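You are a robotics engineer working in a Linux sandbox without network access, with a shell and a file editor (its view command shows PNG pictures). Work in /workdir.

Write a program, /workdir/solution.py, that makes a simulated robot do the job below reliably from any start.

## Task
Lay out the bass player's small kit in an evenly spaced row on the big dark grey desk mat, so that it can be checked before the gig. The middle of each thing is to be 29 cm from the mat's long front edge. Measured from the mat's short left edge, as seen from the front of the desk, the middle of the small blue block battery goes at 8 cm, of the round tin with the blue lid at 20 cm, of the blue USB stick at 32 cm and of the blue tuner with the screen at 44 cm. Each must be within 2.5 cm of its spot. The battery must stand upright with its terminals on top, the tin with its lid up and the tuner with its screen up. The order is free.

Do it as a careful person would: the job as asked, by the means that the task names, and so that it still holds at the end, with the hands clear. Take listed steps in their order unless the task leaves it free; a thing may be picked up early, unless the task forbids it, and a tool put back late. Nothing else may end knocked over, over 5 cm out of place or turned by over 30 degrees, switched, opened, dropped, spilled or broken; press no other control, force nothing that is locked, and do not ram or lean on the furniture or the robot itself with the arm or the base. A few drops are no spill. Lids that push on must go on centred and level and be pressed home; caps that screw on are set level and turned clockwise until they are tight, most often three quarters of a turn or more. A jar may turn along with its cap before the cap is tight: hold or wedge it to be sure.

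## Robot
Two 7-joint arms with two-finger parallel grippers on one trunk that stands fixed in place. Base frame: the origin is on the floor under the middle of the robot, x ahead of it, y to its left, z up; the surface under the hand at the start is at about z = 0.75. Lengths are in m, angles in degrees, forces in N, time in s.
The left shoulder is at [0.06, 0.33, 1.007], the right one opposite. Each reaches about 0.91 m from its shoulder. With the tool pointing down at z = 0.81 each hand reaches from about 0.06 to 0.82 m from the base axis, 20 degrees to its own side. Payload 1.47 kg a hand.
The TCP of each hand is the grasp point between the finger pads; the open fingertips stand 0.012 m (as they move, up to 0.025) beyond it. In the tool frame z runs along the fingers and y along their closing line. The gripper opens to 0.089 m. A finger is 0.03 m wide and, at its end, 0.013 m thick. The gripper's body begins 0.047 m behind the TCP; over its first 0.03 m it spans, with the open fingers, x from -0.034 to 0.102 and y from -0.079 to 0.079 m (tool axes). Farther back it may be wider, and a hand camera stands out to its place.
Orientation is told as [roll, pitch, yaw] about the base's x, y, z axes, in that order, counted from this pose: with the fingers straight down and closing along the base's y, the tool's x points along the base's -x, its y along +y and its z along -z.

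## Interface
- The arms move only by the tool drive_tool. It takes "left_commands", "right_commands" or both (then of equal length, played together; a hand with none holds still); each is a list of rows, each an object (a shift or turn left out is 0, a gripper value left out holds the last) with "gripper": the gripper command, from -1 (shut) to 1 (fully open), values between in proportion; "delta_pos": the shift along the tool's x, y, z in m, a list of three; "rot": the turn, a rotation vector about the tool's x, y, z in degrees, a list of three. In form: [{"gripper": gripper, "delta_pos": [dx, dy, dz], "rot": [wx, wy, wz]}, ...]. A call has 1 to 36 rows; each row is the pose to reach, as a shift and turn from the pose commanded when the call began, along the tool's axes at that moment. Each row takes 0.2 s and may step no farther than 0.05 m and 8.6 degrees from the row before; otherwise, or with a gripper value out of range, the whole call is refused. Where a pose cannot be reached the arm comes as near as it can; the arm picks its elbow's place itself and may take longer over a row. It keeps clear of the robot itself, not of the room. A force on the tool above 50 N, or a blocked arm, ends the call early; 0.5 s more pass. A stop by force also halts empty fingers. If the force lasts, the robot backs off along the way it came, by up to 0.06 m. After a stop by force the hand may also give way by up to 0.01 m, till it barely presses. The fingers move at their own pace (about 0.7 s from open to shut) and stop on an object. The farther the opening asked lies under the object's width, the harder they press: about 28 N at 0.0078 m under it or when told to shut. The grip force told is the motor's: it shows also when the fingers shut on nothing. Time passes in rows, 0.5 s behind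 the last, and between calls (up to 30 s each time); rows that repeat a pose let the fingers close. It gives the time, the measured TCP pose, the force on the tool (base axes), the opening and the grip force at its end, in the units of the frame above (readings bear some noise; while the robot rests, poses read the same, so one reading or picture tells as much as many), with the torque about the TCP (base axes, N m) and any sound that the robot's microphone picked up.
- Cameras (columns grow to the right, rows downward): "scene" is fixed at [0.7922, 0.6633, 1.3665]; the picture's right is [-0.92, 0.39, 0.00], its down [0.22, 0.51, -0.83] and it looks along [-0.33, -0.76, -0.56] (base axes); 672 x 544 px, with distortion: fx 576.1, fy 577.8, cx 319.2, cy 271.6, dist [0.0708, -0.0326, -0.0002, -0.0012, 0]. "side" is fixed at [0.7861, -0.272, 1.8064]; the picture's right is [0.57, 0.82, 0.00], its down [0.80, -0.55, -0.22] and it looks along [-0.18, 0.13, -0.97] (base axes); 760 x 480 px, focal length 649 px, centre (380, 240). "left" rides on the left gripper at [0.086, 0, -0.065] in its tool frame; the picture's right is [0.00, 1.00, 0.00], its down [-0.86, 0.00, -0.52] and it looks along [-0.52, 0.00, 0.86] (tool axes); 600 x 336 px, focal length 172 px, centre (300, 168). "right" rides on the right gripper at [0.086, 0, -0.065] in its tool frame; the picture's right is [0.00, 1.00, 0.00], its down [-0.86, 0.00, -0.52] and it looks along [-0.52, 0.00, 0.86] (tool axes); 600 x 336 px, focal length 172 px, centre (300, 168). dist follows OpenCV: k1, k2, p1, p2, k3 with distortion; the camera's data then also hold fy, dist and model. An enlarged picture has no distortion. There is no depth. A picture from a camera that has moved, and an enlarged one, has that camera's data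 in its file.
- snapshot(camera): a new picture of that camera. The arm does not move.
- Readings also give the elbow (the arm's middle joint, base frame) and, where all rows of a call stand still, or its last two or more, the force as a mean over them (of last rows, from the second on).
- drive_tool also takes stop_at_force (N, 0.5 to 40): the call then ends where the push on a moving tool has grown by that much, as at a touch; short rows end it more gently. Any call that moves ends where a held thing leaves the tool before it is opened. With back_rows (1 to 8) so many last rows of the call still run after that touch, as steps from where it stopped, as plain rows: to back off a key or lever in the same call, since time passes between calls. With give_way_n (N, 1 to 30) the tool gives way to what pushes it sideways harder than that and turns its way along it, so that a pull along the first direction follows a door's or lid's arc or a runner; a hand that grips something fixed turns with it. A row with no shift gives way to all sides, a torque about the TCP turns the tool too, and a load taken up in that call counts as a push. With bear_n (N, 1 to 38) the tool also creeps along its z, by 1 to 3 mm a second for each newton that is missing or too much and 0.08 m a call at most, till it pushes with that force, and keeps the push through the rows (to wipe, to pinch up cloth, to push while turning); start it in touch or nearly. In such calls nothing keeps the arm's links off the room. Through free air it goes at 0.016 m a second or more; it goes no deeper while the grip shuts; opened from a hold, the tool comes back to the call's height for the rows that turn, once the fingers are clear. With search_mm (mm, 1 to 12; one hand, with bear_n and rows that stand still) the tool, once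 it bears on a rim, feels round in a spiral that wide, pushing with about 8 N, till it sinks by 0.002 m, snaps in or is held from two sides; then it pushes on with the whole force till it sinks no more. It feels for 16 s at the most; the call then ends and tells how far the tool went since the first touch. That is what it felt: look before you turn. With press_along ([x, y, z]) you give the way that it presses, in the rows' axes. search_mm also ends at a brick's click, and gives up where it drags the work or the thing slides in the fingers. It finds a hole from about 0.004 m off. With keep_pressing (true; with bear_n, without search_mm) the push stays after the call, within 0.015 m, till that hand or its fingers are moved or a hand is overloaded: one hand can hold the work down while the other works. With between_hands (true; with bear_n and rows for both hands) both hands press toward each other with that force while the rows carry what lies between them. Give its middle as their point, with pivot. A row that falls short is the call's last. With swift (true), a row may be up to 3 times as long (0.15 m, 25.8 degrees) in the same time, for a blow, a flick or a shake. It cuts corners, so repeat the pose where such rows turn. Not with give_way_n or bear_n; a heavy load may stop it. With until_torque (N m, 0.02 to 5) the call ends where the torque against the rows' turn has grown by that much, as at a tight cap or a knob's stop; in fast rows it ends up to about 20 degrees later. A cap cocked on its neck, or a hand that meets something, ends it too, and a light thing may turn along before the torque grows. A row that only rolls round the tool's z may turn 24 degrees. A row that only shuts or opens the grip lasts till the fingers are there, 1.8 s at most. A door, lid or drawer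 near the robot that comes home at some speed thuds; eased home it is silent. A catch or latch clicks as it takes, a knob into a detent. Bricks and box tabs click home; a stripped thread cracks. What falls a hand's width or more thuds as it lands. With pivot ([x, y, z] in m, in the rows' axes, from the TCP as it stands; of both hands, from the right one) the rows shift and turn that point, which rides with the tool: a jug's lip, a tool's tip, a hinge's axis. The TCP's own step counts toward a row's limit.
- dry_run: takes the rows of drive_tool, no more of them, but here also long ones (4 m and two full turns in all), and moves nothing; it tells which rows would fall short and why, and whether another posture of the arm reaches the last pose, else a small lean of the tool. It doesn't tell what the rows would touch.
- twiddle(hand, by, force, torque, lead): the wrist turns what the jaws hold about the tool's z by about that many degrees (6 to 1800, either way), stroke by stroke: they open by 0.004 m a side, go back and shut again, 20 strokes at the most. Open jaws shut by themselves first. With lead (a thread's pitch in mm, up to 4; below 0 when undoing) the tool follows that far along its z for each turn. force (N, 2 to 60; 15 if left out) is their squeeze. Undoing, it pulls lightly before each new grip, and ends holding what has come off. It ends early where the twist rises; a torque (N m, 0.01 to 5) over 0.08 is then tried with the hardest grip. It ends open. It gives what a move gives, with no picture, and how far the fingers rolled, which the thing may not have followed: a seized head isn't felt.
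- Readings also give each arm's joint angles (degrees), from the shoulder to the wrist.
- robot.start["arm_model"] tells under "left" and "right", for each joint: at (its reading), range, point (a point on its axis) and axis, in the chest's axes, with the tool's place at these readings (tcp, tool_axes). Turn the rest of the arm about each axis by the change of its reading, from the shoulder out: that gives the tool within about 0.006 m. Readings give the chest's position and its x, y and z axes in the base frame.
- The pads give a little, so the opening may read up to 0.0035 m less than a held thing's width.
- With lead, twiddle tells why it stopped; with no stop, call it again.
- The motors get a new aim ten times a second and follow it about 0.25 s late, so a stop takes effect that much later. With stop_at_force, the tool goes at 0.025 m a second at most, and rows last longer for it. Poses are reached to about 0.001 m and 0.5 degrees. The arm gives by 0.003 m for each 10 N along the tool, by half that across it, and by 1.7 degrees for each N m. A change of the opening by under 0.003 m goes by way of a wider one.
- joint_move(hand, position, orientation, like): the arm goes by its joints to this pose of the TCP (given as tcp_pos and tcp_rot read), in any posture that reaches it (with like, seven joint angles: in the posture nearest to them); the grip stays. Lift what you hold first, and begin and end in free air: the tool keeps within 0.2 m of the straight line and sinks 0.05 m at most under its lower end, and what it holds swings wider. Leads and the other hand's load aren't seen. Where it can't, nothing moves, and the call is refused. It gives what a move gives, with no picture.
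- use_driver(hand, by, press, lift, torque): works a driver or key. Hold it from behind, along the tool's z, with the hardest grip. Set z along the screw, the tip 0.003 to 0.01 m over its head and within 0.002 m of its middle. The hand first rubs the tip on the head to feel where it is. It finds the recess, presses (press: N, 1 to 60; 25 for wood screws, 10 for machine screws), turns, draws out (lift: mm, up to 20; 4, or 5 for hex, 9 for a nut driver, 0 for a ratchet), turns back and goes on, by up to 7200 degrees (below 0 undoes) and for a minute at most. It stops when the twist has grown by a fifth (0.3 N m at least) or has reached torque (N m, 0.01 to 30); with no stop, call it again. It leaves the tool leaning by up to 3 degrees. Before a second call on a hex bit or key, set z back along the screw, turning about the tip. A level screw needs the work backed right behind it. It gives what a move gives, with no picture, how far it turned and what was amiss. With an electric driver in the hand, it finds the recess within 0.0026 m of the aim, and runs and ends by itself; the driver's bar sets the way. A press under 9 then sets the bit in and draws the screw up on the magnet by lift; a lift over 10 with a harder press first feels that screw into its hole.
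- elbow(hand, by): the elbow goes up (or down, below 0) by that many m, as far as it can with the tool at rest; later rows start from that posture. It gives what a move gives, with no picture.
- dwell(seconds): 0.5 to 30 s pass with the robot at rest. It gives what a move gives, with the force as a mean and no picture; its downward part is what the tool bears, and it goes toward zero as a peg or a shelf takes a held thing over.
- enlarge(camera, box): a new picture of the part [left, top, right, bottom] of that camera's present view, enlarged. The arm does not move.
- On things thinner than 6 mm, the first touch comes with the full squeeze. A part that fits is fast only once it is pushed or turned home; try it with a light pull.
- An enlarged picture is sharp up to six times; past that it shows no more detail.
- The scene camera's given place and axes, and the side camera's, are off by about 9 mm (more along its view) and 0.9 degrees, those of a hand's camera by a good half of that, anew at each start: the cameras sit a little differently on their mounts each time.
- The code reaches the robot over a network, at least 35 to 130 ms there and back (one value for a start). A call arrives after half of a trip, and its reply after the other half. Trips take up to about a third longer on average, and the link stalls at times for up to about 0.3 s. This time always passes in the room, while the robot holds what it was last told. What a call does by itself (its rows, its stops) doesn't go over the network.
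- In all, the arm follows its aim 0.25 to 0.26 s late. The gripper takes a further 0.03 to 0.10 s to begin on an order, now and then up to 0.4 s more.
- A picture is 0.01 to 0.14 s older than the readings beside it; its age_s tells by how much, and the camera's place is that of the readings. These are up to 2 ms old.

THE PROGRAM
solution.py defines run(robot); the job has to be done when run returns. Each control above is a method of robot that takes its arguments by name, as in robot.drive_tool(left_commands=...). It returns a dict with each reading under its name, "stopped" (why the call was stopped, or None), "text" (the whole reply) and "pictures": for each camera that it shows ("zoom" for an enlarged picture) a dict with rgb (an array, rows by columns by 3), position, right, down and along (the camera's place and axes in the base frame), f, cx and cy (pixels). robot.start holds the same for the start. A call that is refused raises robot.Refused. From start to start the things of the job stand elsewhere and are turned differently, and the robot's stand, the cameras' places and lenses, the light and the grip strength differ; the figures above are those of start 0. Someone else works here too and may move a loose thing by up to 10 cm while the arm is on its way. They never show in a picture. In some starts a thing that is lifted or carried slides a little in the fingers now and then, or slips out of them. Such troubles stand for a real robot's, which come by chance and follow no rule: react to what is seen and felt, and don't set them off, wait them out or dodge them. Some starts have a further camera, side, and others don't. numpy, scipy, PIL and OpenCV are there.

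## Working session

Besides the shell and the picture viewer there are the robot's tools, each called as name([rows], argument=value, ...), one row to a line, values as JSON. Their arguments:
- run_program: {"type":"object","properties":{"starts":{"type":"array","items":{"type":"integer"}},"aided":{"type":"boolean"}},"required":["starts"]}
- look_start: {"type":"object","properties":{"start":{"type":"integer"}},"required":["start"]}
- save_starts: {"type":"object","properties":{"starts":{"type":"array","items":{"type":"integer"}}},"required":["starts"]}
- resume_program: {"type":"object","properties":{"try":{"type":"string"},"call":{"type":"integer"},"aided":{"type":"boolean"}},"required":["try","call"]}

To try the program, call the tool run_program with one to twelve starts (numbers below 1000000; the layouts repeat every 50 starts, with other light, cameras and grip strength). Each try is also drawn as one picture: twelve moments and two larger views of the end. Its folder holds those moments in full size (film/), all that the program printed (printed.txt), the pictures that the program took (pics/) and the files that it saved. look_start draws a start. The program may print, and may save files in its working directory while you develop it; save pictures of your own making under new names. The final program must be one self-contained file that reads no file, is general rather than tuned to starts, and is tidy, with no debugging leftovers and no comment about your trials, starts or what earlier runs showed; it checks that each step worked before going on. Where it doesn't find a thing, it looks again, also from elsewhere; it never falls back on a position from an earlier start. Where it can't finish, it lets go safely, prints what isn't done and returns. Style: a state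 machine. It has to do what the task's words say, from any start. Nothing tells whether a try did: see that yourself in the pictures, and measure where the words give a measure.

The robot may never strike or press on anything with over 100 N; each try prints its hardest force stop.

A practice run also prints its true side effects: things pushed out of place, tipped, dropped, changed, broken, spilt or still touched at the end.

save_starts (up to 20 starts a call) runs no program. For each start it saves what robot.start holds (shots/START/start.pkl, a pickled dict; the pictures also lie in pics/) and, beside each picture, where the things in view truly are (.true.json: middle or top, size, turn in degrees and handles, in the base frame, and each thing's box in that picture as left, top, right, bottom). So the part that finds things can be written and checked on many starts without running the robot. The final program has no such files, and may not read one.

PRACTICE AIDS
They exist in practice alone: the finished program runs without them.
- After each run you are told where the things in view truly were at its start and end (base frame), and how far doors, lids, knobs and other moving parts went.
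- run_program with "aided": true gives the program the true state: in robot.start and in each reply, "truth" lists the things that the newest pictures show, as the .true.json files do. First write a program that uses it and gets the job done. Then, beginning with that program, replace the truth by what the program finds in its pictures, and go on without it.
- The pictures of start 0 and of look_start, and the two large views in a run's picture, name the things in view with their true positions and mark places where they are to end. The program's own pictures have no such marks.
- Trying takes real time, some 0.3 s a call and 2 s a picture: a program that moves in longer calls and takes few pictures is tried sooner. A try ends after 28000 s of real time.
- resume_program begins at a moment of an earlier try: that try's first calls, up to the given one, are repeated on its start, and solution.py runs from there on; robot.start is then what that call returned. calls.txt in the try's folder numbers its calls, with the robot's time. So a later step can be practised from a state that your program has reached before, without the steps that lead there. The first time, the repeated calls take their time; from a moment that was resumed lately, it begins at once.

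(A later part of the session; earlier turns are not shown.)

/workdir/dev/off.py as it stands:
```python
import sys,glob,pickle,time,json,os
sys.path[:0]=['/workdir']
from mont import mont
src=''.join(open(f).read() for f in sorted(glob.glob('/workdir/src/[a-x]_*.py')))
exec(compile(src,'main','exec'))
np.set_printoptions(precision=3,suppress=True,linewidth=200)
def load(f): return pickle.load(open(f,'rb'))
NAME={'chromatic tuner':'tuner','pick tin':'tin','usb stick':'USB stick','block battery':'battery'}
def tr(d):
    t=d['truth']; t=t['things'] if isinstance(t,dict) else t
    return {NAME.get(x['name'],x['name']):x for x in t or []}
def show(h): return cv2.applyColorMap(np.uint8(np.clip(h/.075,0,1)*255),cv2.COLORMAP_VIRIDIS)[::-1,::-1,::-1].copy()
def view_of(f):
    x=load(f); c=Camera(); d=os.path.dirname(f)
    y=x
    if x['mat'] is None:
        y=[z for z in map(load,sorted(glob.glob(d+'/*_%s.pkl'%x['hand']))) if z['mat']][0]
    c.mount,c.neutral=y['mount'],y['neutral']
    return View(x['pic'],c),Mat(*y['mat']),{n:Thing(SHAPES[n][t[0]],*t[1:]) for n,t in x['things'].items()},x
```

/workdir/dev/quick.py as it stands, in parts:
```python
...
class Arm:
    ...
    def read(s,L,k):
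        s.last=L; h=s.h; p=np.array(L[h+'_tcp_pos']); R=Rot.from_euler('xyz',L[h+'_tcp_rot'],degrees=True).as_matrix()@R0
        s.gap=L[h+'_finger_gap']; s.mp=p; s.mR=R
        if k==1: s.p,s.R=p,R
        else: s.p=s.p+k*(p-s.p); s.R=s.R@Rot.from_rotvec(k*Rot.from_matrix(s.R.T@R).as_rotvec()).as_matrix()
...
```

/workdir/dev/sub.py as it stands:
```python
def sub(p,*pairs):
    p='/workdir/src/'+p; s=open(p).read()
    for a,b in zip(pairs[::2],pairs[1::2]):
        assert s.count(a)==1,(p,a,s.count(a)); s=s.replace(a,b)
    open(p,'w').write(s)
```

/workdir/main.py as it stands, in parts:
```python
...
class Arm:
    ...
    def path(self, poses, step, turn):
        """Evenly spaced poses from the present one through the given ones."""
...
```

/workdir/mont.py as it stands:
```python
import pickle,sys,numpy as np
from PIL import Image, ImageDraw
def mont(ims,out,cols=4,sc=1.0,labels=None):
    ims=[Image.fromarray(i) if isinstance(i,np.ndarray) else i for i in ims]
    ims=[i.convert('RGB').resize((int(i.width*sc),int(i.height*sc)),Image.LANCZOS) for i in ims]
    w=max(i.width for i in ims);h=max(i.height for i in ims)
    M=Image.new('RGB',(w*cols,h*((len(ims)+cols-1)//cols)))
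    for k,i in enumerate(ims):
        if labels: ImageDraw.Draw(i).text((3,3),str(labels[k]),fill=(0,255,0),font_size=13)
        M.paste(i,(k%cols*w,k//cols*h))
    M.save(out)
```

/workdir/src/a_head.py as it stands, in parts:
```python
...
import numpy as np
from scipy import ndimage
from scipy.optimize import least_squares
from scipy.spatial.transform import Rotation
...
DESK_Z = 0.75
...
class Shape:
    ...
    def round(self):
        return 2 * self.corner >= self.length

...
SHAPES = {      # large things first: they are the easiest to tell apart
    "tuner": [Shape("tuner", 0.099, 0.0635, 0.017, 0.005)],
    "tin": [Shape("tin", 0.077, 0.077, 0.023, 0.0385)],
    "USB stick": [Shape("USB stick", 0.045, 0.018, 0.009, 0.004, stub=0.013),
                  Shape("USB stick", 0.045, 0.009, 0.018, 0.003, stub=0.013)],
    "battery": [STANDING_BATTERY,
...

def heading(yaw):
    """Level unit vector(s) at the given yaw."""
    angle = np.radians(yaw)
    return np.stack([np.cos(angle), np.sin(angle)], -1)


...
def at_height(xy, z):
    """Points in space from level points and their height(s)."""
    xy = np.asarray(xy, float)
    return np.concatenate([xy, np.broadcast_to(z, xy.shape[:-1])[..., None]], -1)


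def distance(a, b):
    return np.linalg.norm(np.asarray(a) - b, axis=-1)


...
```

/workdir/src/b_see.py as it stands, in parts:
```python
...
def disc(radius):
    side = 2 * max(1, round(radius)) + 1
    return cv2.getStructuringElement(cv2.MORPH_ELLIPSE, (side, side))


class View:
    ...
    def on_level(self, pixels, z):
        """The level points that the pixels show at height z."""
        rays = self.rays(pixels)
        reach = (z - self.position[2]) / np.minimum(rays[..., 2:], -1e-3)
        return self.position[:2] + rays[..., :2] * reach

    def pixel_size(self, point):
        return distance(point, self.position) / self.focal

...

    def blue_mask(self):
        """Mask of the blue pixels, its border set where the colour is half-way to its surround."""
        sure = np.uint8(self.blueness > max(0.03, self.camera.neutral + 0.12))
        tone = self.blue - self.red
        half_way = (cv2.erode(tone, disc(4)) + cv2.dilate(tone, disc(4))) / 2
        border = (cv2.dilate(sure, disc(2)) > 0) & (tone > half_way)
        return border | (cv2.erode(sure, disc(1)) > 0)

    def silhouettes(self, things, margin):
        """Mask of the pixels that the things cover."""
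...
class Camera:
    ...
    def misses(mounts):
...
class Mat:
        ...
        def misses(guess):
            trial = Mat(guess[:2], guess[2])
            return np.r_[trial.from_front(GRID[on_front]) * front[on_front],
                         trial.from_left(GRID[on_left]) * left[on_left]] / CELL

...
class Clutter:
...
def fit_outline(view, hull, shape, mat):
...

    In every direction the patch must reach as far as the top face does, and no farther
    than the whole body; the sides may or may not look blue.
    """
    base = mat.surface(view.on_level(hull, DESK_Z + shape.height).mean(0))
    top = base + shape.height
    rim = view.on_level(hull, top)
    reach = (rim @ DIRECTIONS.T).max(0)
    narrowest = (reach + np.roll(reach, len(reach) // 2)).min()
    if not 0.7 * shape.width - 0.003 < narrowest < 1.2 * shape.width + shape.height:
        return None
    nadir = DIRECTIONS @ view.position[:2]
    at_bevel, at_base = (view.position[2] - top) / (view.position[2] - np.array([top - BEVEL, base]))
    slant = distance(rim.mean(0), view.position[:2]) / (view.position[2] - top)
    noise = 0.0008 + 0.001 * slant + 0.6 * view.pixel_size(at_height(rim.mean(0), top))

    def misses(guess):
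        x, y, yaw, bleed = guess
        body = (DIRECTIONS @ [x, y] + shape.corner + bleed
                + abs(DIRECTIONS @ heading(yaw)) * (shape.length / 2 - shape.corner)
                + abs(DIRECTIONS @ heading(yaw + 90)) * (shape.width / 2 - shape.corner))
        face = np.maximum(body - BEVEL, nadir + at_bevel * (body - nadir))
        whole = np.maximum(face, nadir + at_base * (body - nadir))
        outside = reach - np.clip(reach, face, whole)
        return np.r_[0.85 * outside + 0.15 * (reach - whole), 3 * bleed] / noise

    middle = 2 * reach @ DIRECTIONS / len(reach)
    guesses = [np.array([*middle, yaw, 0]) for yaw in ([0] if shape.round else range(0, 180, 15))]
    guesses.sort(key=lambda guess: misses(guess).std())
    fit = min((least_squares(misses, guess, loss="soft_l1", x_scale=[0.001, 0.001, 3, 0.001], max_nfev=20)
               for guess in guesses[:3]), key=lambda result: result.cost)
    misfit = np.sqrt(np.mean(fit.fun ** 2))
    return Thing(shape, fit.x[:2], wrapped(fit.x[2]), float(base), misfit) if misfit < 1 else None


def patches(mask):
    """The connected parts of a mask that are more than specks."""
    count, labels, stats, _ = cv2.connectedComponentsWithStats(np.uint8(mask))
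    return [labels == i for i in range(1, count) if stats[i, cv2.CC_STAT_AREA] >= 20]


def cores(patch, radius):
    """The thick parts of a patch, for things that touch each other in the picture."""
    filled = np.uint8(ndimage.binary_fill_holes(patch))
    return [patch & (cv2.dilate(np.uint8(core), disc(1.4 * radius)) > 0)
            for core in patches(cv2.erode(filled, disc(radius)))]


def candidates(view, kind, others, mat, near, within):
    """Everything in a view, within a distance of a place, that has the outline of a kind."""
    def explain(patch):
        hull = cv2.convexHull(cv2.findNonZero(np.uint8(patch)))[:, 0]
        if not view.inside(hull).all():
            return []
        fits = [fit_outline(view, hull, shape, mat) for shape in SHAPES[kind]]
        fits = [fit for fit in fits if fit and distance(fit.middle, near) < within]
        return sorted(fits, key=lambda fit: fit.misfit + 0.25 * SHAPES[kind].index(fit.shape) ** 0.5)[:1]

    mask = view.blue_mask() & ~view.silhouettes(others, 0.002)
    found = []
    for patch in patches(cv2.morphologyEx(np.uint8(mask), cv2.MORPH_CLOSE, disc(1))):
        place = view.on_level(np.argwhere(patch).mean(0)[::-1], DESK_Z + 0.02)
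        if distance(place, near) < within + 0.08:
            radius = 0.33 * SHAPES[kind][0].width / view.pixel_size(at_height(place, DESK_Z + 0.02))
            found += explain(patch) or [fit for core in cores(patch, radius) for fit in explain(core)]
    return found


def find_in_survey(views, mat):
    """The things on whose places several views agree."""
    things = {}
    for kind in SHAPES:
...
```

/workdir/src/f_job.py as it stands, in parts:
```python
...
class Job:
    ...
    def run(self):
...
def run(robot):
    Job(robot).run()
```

View /workdir/v/a.png

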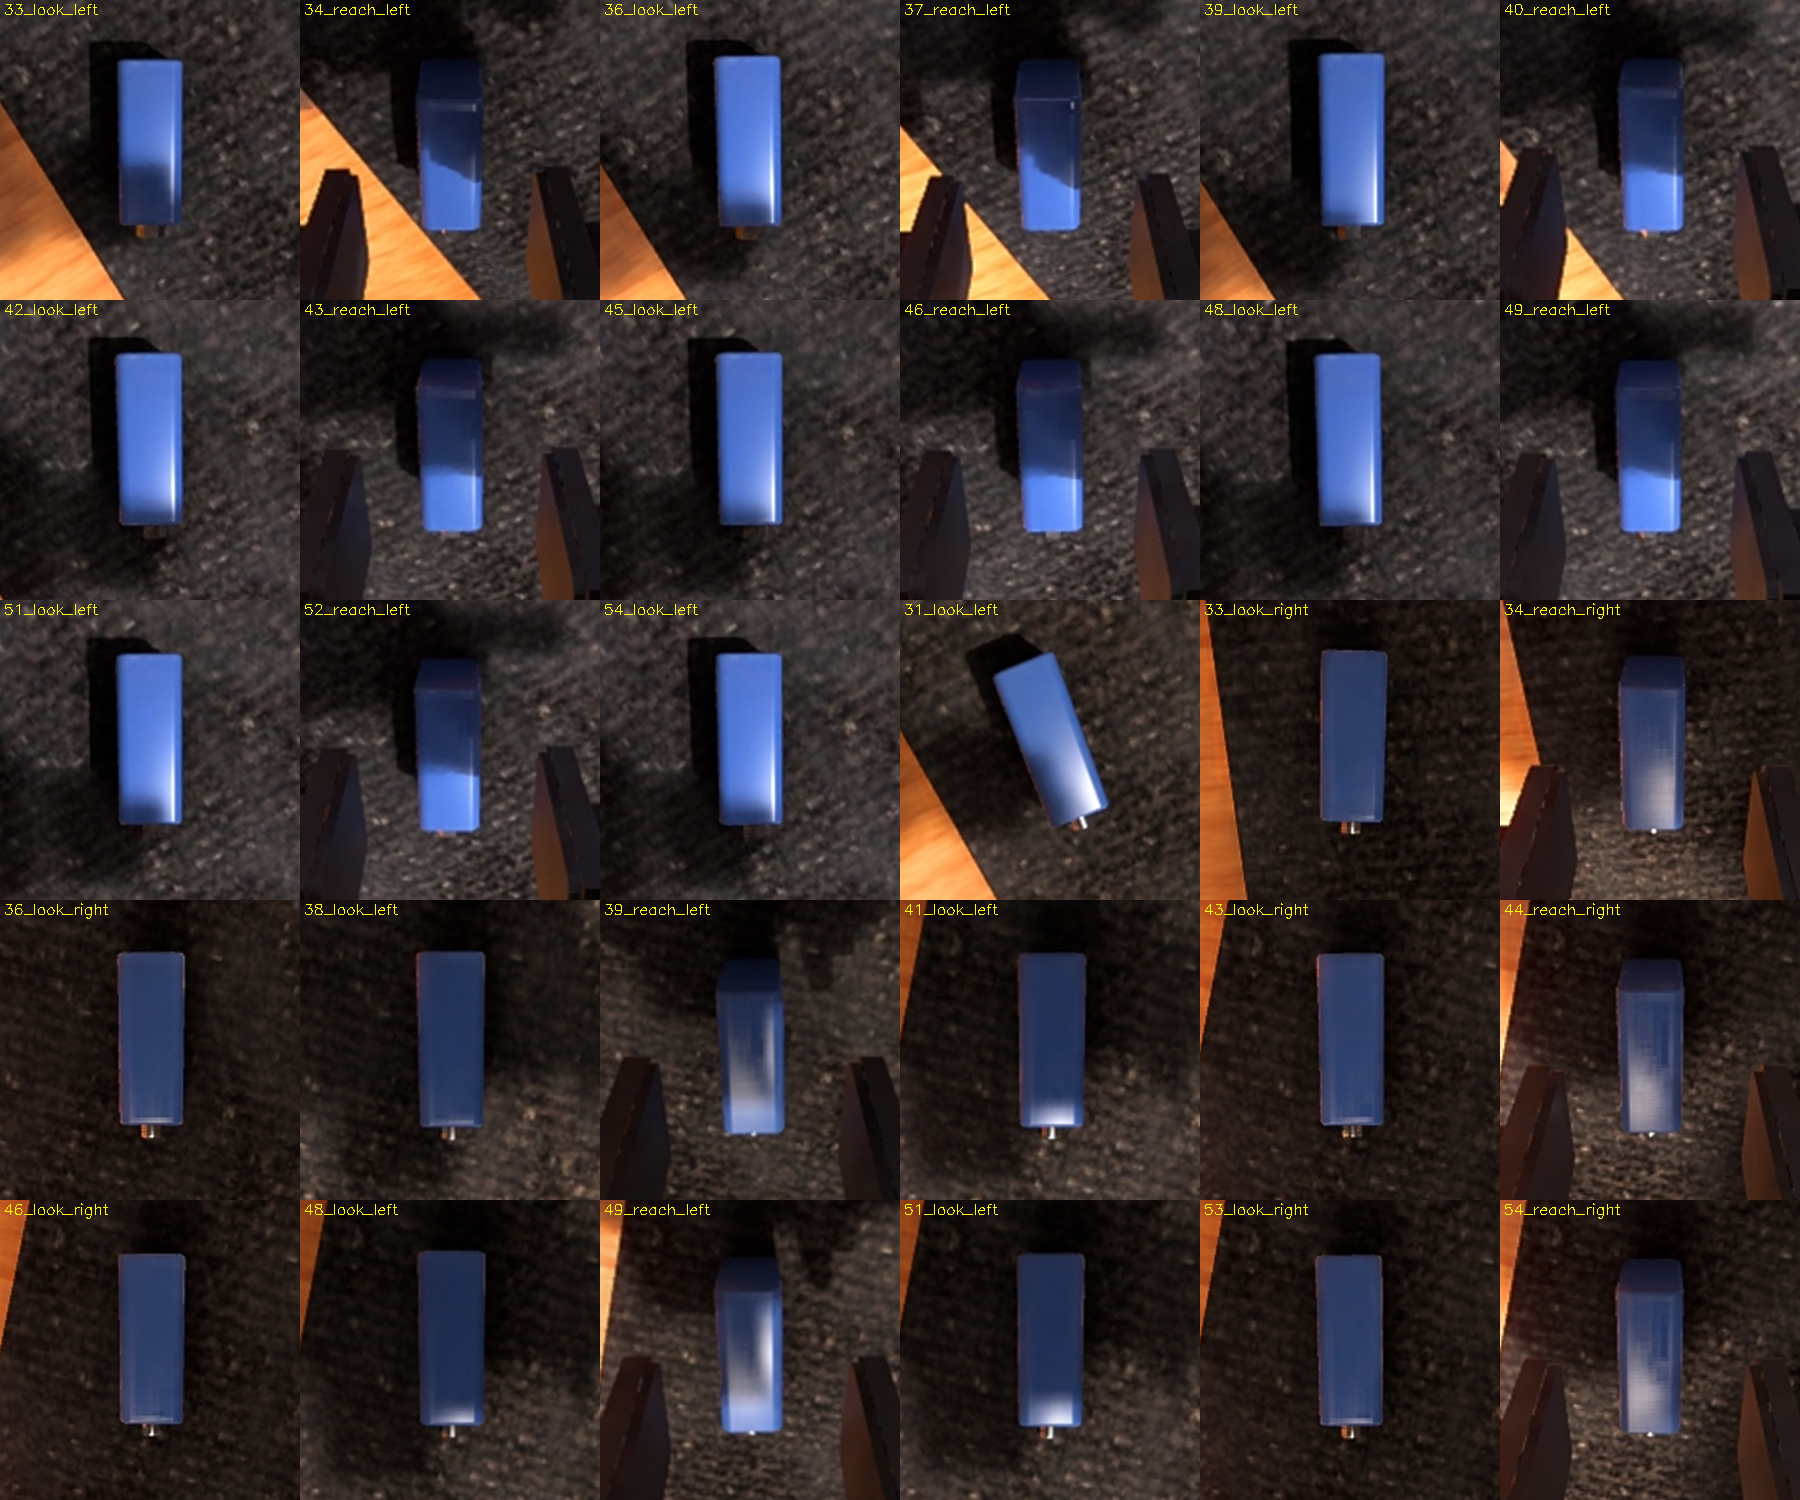

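```bash
cd /workdir && cat > /tmp/e.py <<'EOF'
exec(open('/workdir/dev/sub.py').read())
sub('a_head.py',
'''def heading(yaw):''','''# How much bluer than grey a thing must look; glare can make the tuner look no bluer at all.
TINTS = {"tuner": (0.12, 0.04, -0.06, -0.16), "tin": (0.14,), "USB stick": (0.14, 0.07), "battery": (0.14, 0.07)}


def heading(yaw):''',
'''}


# How much''','''}
# How much''')
sub('b_see.py',
'''    def blue_mask(self):
        """Mask of the blue pixels, its border set where the colour is half-way to its surround."""
        sure = np.uint8(self.blueness > max(0.03, self.camera.neutral + 0.12))
''','''    def blue_mask(self, tint=0.12):
        """Mask of the blue pixels, its border set where the colour is half-way to its surround."""
        cast = self.camera.neutral * np.clip((240 - self.grey) / 140, 0, 1)     # it fades towards white
        sure = np.uint8((self.blueness > cast + tint) & ((self.grey < 190) | (self.blueness > 0.05)))
''',
'''    mask = view.blue_mask() & ~view.silhouettes(others, 0.002)
    found = []
    for patch in patches(cv2.morphologyEx(np.uint8(mask), cv2.MORPH_CLOSE, disc(1))):
        place = view.on_level(np.argwhere(patch).mean(0)[::-1], DESK_Z + 0.02)
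        if distance(place, near) < within + 0.08:
            radius = 0.33 * SHAPES[kind][0].width / view.pixel_size(at_height(place, DESK_Z + 0.02))
            found += explain(patch) or [fit for core in cores(patch, radius) for fit in explain(core)]
    return found
''','''    found = []
    for tint in TINTS[kind]:
        mask = view.blue_mask(tint) & ~view.silhouettes(others, 0.002)
        for patch in patches(cv2.morphologyEx(np.uint8(mask), cv2.MORPH_CLOSE, disc(1))):
            place = view.on_level(np.argwhere(patch).mean(0)[::-1], DESK_Z + 0.02)
            if distance(place, near) < within + 0.08:
                radius = 0.33 * SHAPES[kind][0].width / view.pixel_size(at_height(place, DESK_Z + 0.02))
                found += explain(patch) or [fit for core in cores(patch, radius) for fit in explain(core)]
        if found:
            break
    return found
''')
EOF
python /tmp/e.py; cat > /tmp/t10.py <<'EOF'
exec(open('/workdir/dev/off.py').read())
from multiprocessing import Pool
def one(d):
    out=[]
    V=[view_of(f) for f in sorted(glob.glob(d+'/*_survey_*.pkl'))[:12]]
    T={}
    for v in V: T.update(tr(v[3]))
    mat=V[0][1]; t0=time.time()
    th=find_in_survey([v[0] for v in V],mat); s=d[5:]+' %.0fs '%(time.time()-t0)
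    done={}
    for k in SHAPES:
        F=[f for v in V for f in candidates(v[0],k,done.values(),mat,v[0].position[:2],.35)]
        good=[f for f in F if distance(f.middle,T[k]['centre'][:2])<.01 and f.shape==SHAPES[k][0]]
        s+='| %s %d/%d %s '%(k[:3],len(good),len(F)-len(good),((th[k].middle-T[k]['centre'][:2])*1e3).round(1) if k in th else None)
        if k in th: done[k]=th[k]
    return s
ds=[d for d in sorted(glob.glob('runs/01[0-9]_start*')) if os.path.exists(d+'/map.png')]
with Pool(4) as p:
    for s in p.imap(one,ds): print(s,flush=True)
EOF
nproc; OMP_NUM_THREADS=1 python /tmp/t10.py
```

```text
2
010_start0 109s | tun 4/0 [1.  0.3] | tin 4/0 [1.2 1.2] | USB 0/17 [0.9 0.1] | bat 4/22 [0.5 0.7] 
011_start1 108s | tun 6/0 [ 0.8 -0.2] | tin 6/0 [0.9 0.7] | USB 2/14 [ 0.2 -1.6] | bat 5/16 [0.2 0.3] 
011_start10 120s | tun 6/0 [-0.4  0.9] | tin 6/0 [-0.3  0.2] | USB 0/26 [-0.3 -2.2] | bat 6/17 [-0.6  0.1] 
011_start13 71s | tun 6/0 [-0.3 -0.4] | tin 5/0 [ 0.1 -0.4] | USB 1/17 [ 0.3 -1.8] | bat 6/10 [ 0.3 -0.6] 
011_start22 141s | tun 7/0 [-0.3  1.4] | tin 6/0 [ 0.1 -0. ] | USB 2/21 [ 0.  -2.3] | bat 7/13 [-0.1 -0.1] 
011_start4 115s | tun 6/0 [-0.7 -0.6] | tin 6/0 [-0.6 -0.7] | USB 2/18 [-0.3 -3.4] | bat 8/14 [-0.6  0.3] 
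012_start2 121s | tun 7/0 [-0.1 -1.2] | tin 6/0 [-0.2 -1. ] | USB 2/20 [-0.3 -2.1] | bat 9/15 [-0.6 -0.5] 
012_start3 145s | tun 6/1 [0.3 1.2] | tin 6/0 [0.6 0.2] | USB 0/27 [ 0.9 -1.3] | bat 7/21 [-0.1 -0.3] 
Still running in the background as job /tmp/bash_jobs.1000/0c2d7e1d18b0 (pid 3092).
```

```bash
cd /workdir && kill -- -$(cat /tmp/bash_jobs.1000/0c2d7e1d18b0/pid); cat > /tmp/p.py <<'EOF'
exec(open('/workdir/dev/off.py').read())
import cProfile,pstats
d='runs/013_start11'
V=[view_of(f) for f in sorted(glob.glob(d+'/*_survey_*.pkl'))[:12]]
cProfile.run('th=find_in_survey([v[0] for v in V],V[0][1])','/tmp/prof'); print(th)
pstats.Stats('/tmp/prof').sort_stats('cumtime').print_stats(14)
ims=[]
for i in (0,2,4,9,11):
    v=V[i][0]
    for t in (.12,.04,-.06):
        im=v.rgb.copy(); im[v.blue_mask(t)]=(0,255,0); ims.append(im)
mont(ims,'v/a.png',3,1.0)
EOF
python /tmp/p.py | cut -c1-200
```

```text
{'tuner': Thing(shape=Shape(kind='tuner', length=0.099, width=0.0635, height=0.017, corner=0.005, stub=0.0, toppled=False), body=array([0.479, 0.268]), yaw=np.float64(89.07065540604452), base=0.75, mi
Mon Dec 21 09:30:57 2026    /tmp/prof

         9430800 function calls (9416879 primitive calls) in 72.789 seconds

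   Ordered by: cumulative time
   List reduced from 297 to 14 due to restriction <14>

   ncalls  tottime  percall  cumtime  percall filename:lineno(function)
        1    0.000    0.000   72.789   72.789 {built-in method builtins.exec}
        1    0.000    0.000   72.788   72.788 <string>:1(<module>)
        1    0.006    0.006   72.788   72.788 main:499(find_in_survey)
       48    0.119    0.002   72.728    1.515 main:476(candidates)
     1170    0.172    0.000   47.860    0.041 main:478(explain)
     1226    0.150    0.000   46.479    0.038 main:426(fit_outline)
      420    0.015    0.000   43.811    0.104 {built-in method builtins.min}
     1640    0.017    0.000   43.792    0.027 main:457(<genexpr>)
      938    0.210    0.000   21.358    0.023 main:469(cores)
```

View /workdir/v/a.png

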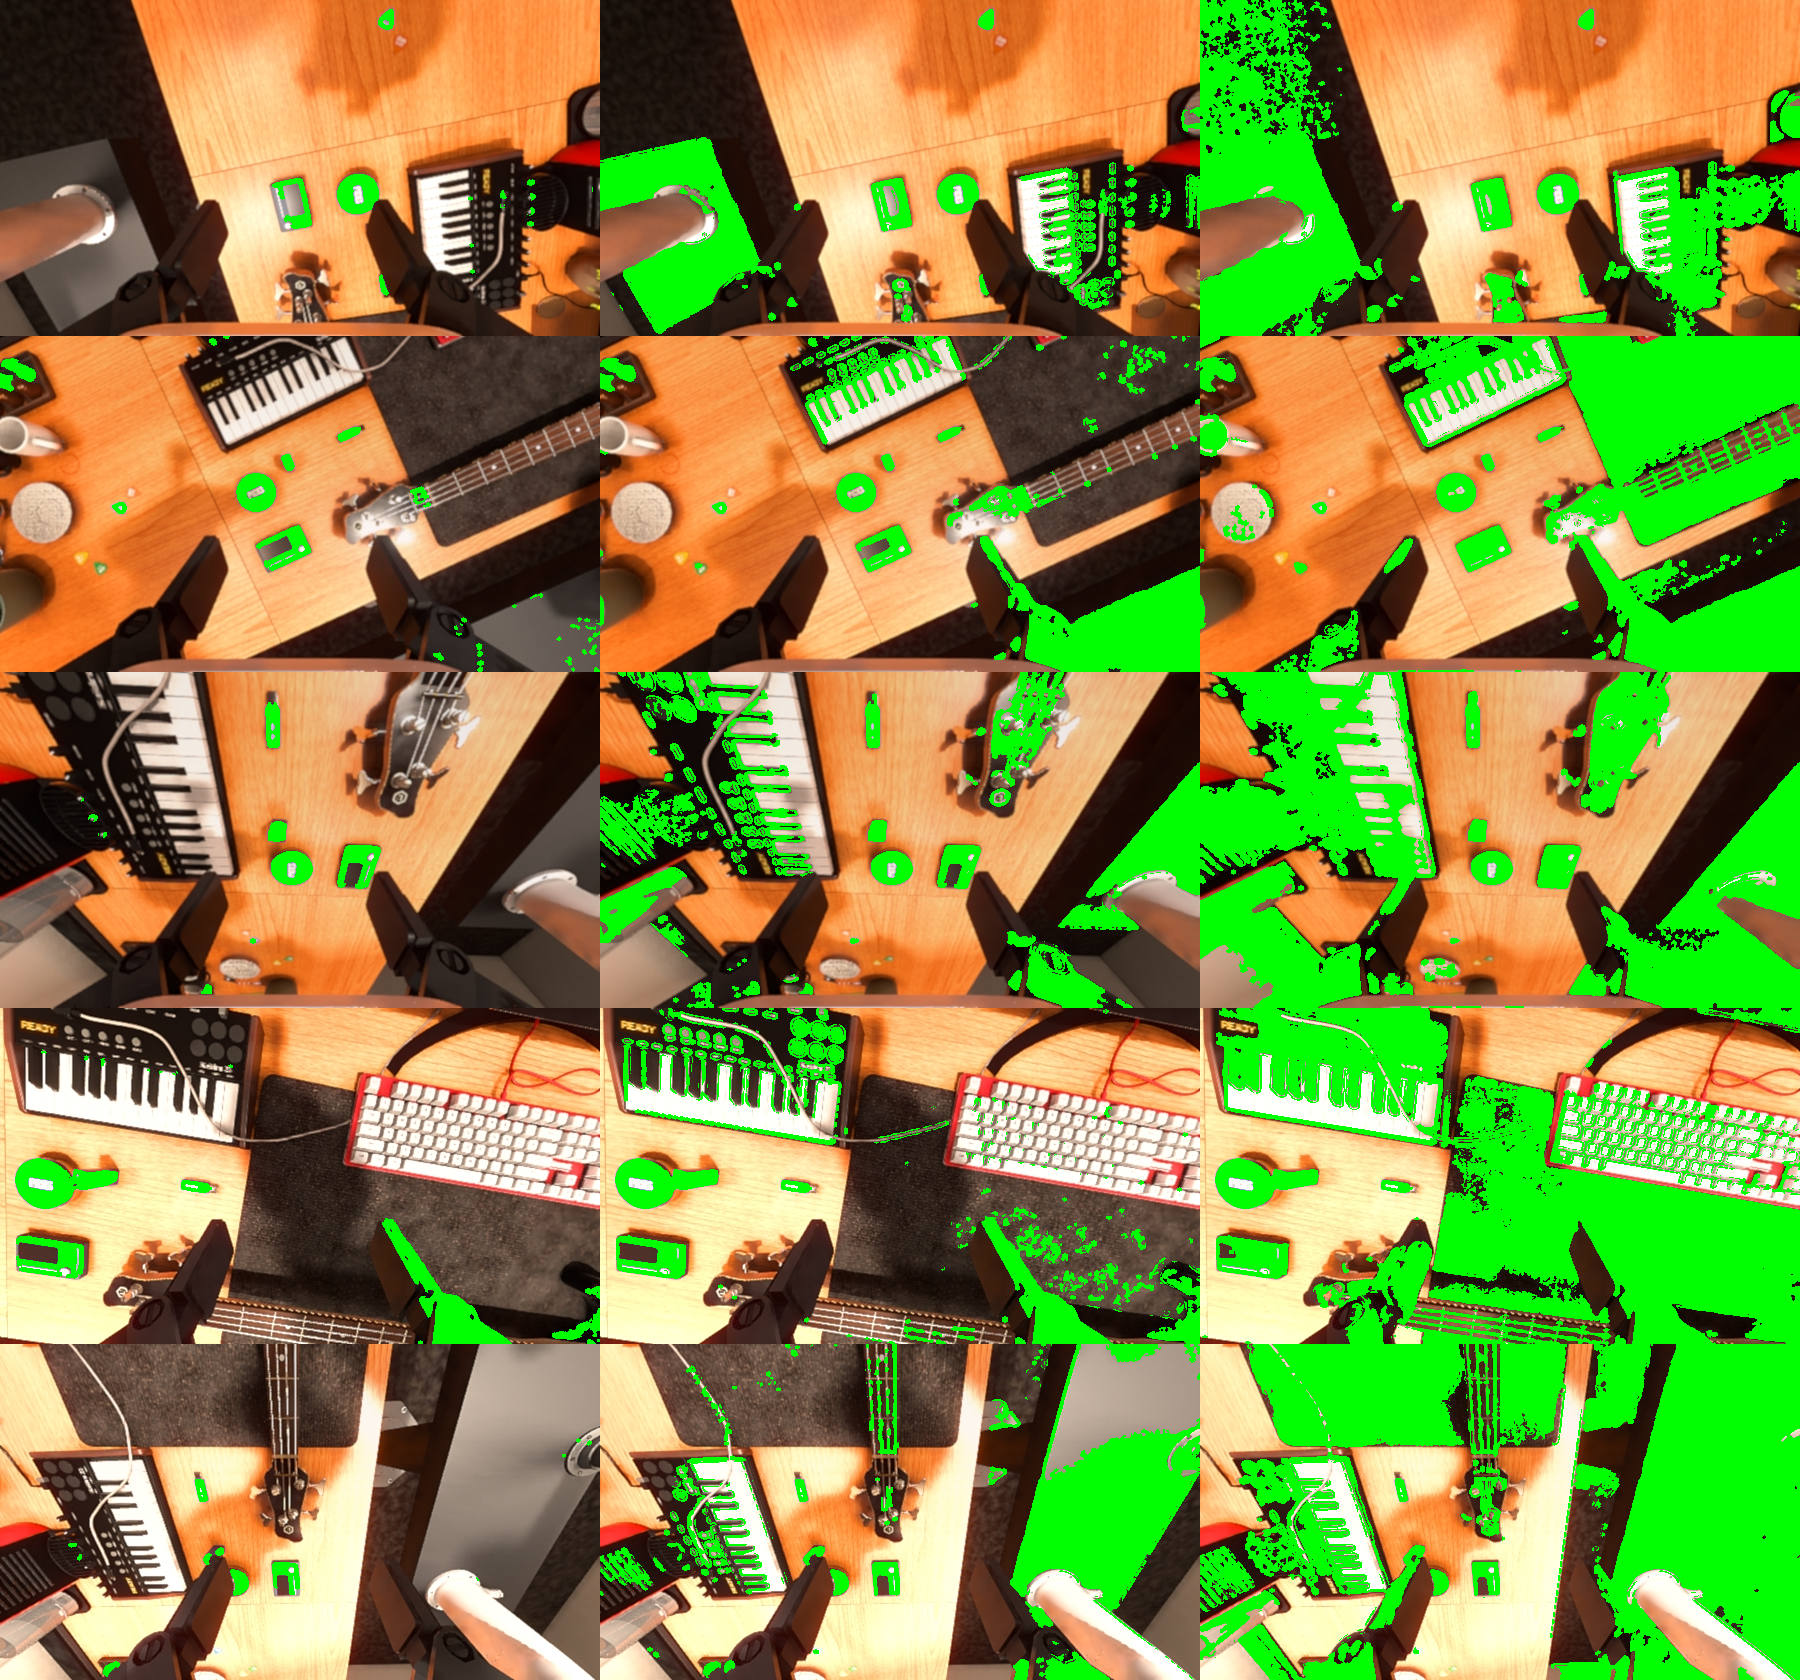

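```bash
cd /workdir && cat > /tmp/e.py <<'EOF'
exec(open('/workdir/dev/sub.py').read())
sub('a_head.py',
'''TINTS = {"tuner": (0.12, 0.04, -0.06, -0.16), "tin": (0.14,), "USB stick": (0.14, 0.07), "battery": (0.14, 0.07)}''',
'''TINTS = {"tuner": (0.16, 0.08, -0.02, -0.14), "tin": (0.2, 0.12), "USB stick": (0.2, 0.12), "battery": (0.2, 0.12)}''')
sub('b_see.py',
'''    def blue_mask(self, tint=0.12):''','''    def blue_mask(self, tint=0.14):''',
'''    narrowest = (reach + np.roll(reach, len(reach) // 2)).min()
    if not 0.7 * shape.width - 0.003 < narrowest < 1.2 * shape.width + shape.height:
        return None
''','''    spans = reach + np.roll(reach, len(reach) // 2)
    if not (0.7 * shape.width - 0.003 < spans.min() < 1.2 * shape.width + shape.height
            and 0.8 * shape.length < spans.max() < 2.2 * shape.radius + 1.5 * shape.height):
        return None
''',
'''    guesses.sort(key=lambda guess: misses(guess).std())
''','''    guesses.sort(key=lambda guess: misses(guess).std())
''',
'''def patches(mask):
    """The connected parts of a mask that are more than specks."""
    count, labels, stats, _ = cv2.connectedComponentsWithStats(np.uint8(mask))
    return [labels == i for i in range(1, count) if stats[i, cv2.CC_STAT_AREA] >= 20]


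def cores(patch, radius):
    """The thick parts of a patch, for things that touch each other in the picture."""
    filled = np.uint8(ndimage.binary_fill_holes(patch))
    return [patch & (cv2.dilate(np.uint8(core), disc(1.4 * radius)) > 0)
            for core in patches(cv2.erode(filled, disc(radius)))]
''','''def patches(mask):
    """The outer contours of a mask's connected parts."""
    return cv2.findContours(np.uint8(mask), cv2.RETR_EXTERNAL, cv2.CHAIN_APPROX_NONE)[0]


def cores(patch, radius, size):
    """The thick parts of a patch, for things that touch each other in the picture."""
    def filled(contour):
        return cv2.drawContours(np.zeros(size, np.uint8), [contour], 0, 1, cv2.FILLED)

    whole = filled(patch)
    return [cv2.findNonZero(whole & cv2.dilate(filled(core), disc(1.4 * radius)))
            for core in patches(cv2.erode(whole, disc(radius))) if len(core) >= 12]
''',
'''        hull = cv2.convexHull(cv2.findNonZero(np.uint8(patch)))[:, 0]
''','''        hull = cv2.convexHull(patch)[:, 0]
''',
'''            place = view.on_level(np.argwhere(patch).mean(0)[::-1], DESK_Z + 0.02)
            if distance(place, near) < within + 0.08:
                radius = 0.33 * SHAPES[kind][0].width / view.pixel_size(at_height(place, DESK_Z + 0.02))
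                found += explain(patch) or [fit for core in cores(patch, radius) for fit in explain(core)]
''','''            place = at_height(view.on_level(patch.mean((0, 1)), DESK_Z + 0.02), DESK_Z + 0.02)
            width = SHAPES[kind][0].width / view.pixel_size(place)
            if distance(place[:2], near) < within + 0.08 and cv2.contourArea(patch) > 0.4 * width ** 2:
                found += explain(patch) or [fit for core in cores(patch, width / 3, mask.shape)
                                            for fit in explain(core)]
''')
sub('a_head.py','from scipy import ndimage\n','')
EOF
python /tmp/e.py; grep -n ndimage src/*; sed -i 's/Pool(4)/Pool(2)/; s/distance(f.middle,T\[k\]\[.centre.\]\[:2\])<.01/distance(f.body,T[k]["centre"][:2])<.012/' /tmp/t10.py; OMP_NUM_THREADS=1 timeout 550 python /tmp/t10.py
```

```text
010_start0 12s | tun 4/0 [1.  0.3] | tin 4/0 [1.2 1.2] | USB 6/2 [0.8 0.2] | bat 4/6 [0.5 0.7] 
011_start1 17s | tun 6/0 [ 1.5 -1.9] | tin 6/0 [0.9 0.7] | USB 8/5 [ 0.2 -1.6] | bat 5/12 [0.3 0.3] 
011_start10 16s | tun 6/0 [-0.4  1. ] | tin 6/0 [-0.3  0.2] | USB 7/9 [-0.5 -1.6] | bat 7/6 [-0.6  0. ] 
011_start13 12s | tun 6/0 [ 0.6 -0.4] | tin 5/0 [ 0.2 -0.6] | USB 7/3 [ 0.9 -1.7] | bat 5/3 [0.5 0.3] 
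011_start22 11s | tun 7/0 [-0.1  1.2] | tin 6/0 [ 0.1 -0. ] | USB 7/6 [ 0.2 -2. ] | bat 7/6 [-0.1 -0. ] 
011_start4 14s | tun 6/0 [-0.2 -1.2] | tin 6/0 [-0.6 -0.7] | USB 7/5 [-0.3 -2.5] | bat 8/7 [-0.7  0.4] 
012_start2 12s | tun 7/0 [-0.1 -2.2] | tin 6/0 [-0.2 -1. ] | USB 7/5 [-0.3 -1.7] | bat 9/3 [-0.5 -0.4] 
012_start3 10s | tun 6/1 [0.3 1.2] | tin 6/0 [0.6 0.2] | USB 7/5 [ 1.4 -0.3] | bat 6/6 [ 1.2 -0.5] 
012_start5 12s | tun 6/0 [0.1 0. ] | tin 6/1 [ 0.3 -0.9] | USB 7/8 [ 0.9 -1.8] | bat 9/5 [-0.4 -0.2] 
012_start6 15s | tun 6/0 [ 0.5 -1.2] | tin 6/0 [ 0.5 -0.4] | USB 7/4 [-0.3 -1.4] | bat 8/3 [ 0.7 -0.8] 
012_start7 17s | tun 4/1 [0.  0.5] | tin 6/0 [-0.6  0.2] | USB 7/4 [-0.  -1.3] | bat 5/5 [0.1 0.1] 
012_start8 18s | tun 7/0 [-0.  -1.4] | tin 6/0 [-0.  -1.1] | USB 7/14 [-0.7 -1.9] | bat 8/14 [-0.1 -0.9] 
013_start11 16s | tun 5/0 [ 1.  -0.9] | tin 6/0 [1.2 0.4] | USB 7/5 [ 0.5 -1.9] | bat 5/10 [ 0.2 -0.1] 
013_start7 15s | tun 4/0 [0.8 1.3] | tin 6/0 [ 0.5 -0.4] | USB 6/4 [-0.3 -1.3] | bat 4/8 [ 0.2 -0.1] 
013_start9 10s | tun 6/0 [0.6 1.3] | tin 6/0 [ 0.6 -0.4] | USB 7/8 [ 0.2 -1.9] | bat 8/5 [-0.2 -0. ] 
```

```bash
cd /workdir && cat > /tmp/e.py <<'EOF'
exec(open('/workdir/dev/sub.py').read())
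sub('b_see.py',
'''    return cv2.findContours(np.uint8(mask), cv2.RETR_EXTERNAL, cv2.CHAIN_APPROX_NONE)[0]
''','''    contours, links = cv2.findContours(np.uint8(mask), cv2.RETR_CCOMP, cv2.CHAIN_APPROX_NONE)
    return [contour for i, contour in enumerate(contours) if links[0, i, 3] < 0]
''')
EOF
python /tmp/e.py; cat > /tmp/t10.py <<'EOF'
exec(open('/workdir/dev/off.py').read())
from multiprocessing import Pool
def one(d):
    V=[view_of(f) for f in sorted(glob.glob(d+'/*_survey_*.pkl'))[:12]]
    T={}
    for v in V: T.update(tr(v[3]))
    mat=V[0][1]; s=d[5:]
    done={}
    for k in SHAPES:
        F=[f for v in V for f in candidates(v[0],k,done.values(),mat,v[0].position[:2],.35)]
        sc=[sum(1.2-o.misfit for o in F if o.shape==f.shape and distance(o.body,f.body)<.008) for f in F]
        ok=[distance(f.body,T[k]['centre'][:2])<.012 and f.shape==SHAPES[k][0] for f in F]
        g=max([(a,i) for i,(a,b) in enumerate(zip(sc,ok)) if b],default=(0,0)); b=max([(a,i) for i,(a,b) in enumerate(zip(sc,ok)) if not b],default=(0,-1))
        s+='| %s %.1f/%.1f %s '%(k[:3],g[0],b[0],(F[b[1]].body.round(2),F[b[1]].shape.height) if b[0]>1 else '')
        done[k]=F[g[1]]
    return s
ds=[d for d in sorted(glob.glob(sys.argv[1])) if os.path.exists(d+'/map.png')]
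with Pool(2) as p:
    for s in p.imap(one,ds): print(s,flush=True)
EOF
OMP_NUM_THREADS=1 timeout 550 python /tmp/t10.py 'runs/01[0-9]_start*'
```

```text
010_start0| tun 2.3/0.0  | tin 3.1/0.0  | USB 5.6/0.6  | bat 3.2/0.5  
011_start1| tun 3.3/0.0  | tin 5.3/0.0  | USB 7.3/0.7  | bat 3.4/0.7  
011_start10| tun 4.3/0.0  | tin 5.6/0.0  | USB 6.3/1.0  | bat 6.6/0.5  
011_start13| tun 3.4/0.0  | tin 4.5/0.0  | USB 6.7/1.0  | bat 2.8/0.7  
011_start22| tun 4.8/0.0  | tin 5.6/0.0  | USB 6.4/0.9  | bat 6.0/0.6  
011_start4| tun 4.2/0.0  | tin 5.5/0.0  | USB 6.3/0.7  | bat 6.5/0.4  
012_start2| tun 5.2/0.0  | tin 5.7/0.0  | USB 6.4/1.0  | bat 6.5/0.6  
012_start3| tun 4.1/0.2  | tin 5.7/0.0  | USB 6.5/1.0  | bat 4.5/0.6  
012_start5| tun 4.8/0.0  | tin 5.5/0.5  | USB 6.7/1.0  | bat 6.1/0.6  
012_start6| tun 4.6/0.0  | tin 5.6/0.0  | USB 6.3/1.2 (array([0.69, 0.17]), 0.009) | bat 6.9/0.4  
012_start7| tun 1.8/0.4  | tin 5.6/0.0  | USB 6.6/1.1 (array([ 0.42, -0.23]), 0.018) | bat 2.9/0.8  
012_start8| tun 5.9/0.0  | tin 5.7/0.0  | USB 6.5/1.3 (array([0.7 , 0.16]), 0.009) | bat 6.8/0.8  
013_start11| tun 3.4/0.0  | tin 4.7/0.0  | USB 6.0/1.9 (array([0.63, 0.06]), 0.018) | bat 3.4/0.6  
013_start7| tun 1.7/0.0  | tin 5.4/0.0  | USB 5.8/1.8 (array([0.63, 0.11]), 0.018) | bat 2.6/0.4  
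013_start9| tun 4.1/0.0  | tin 5.5/0.0  | USB 6.6/0.9  | bat 5.2/0.5  
```

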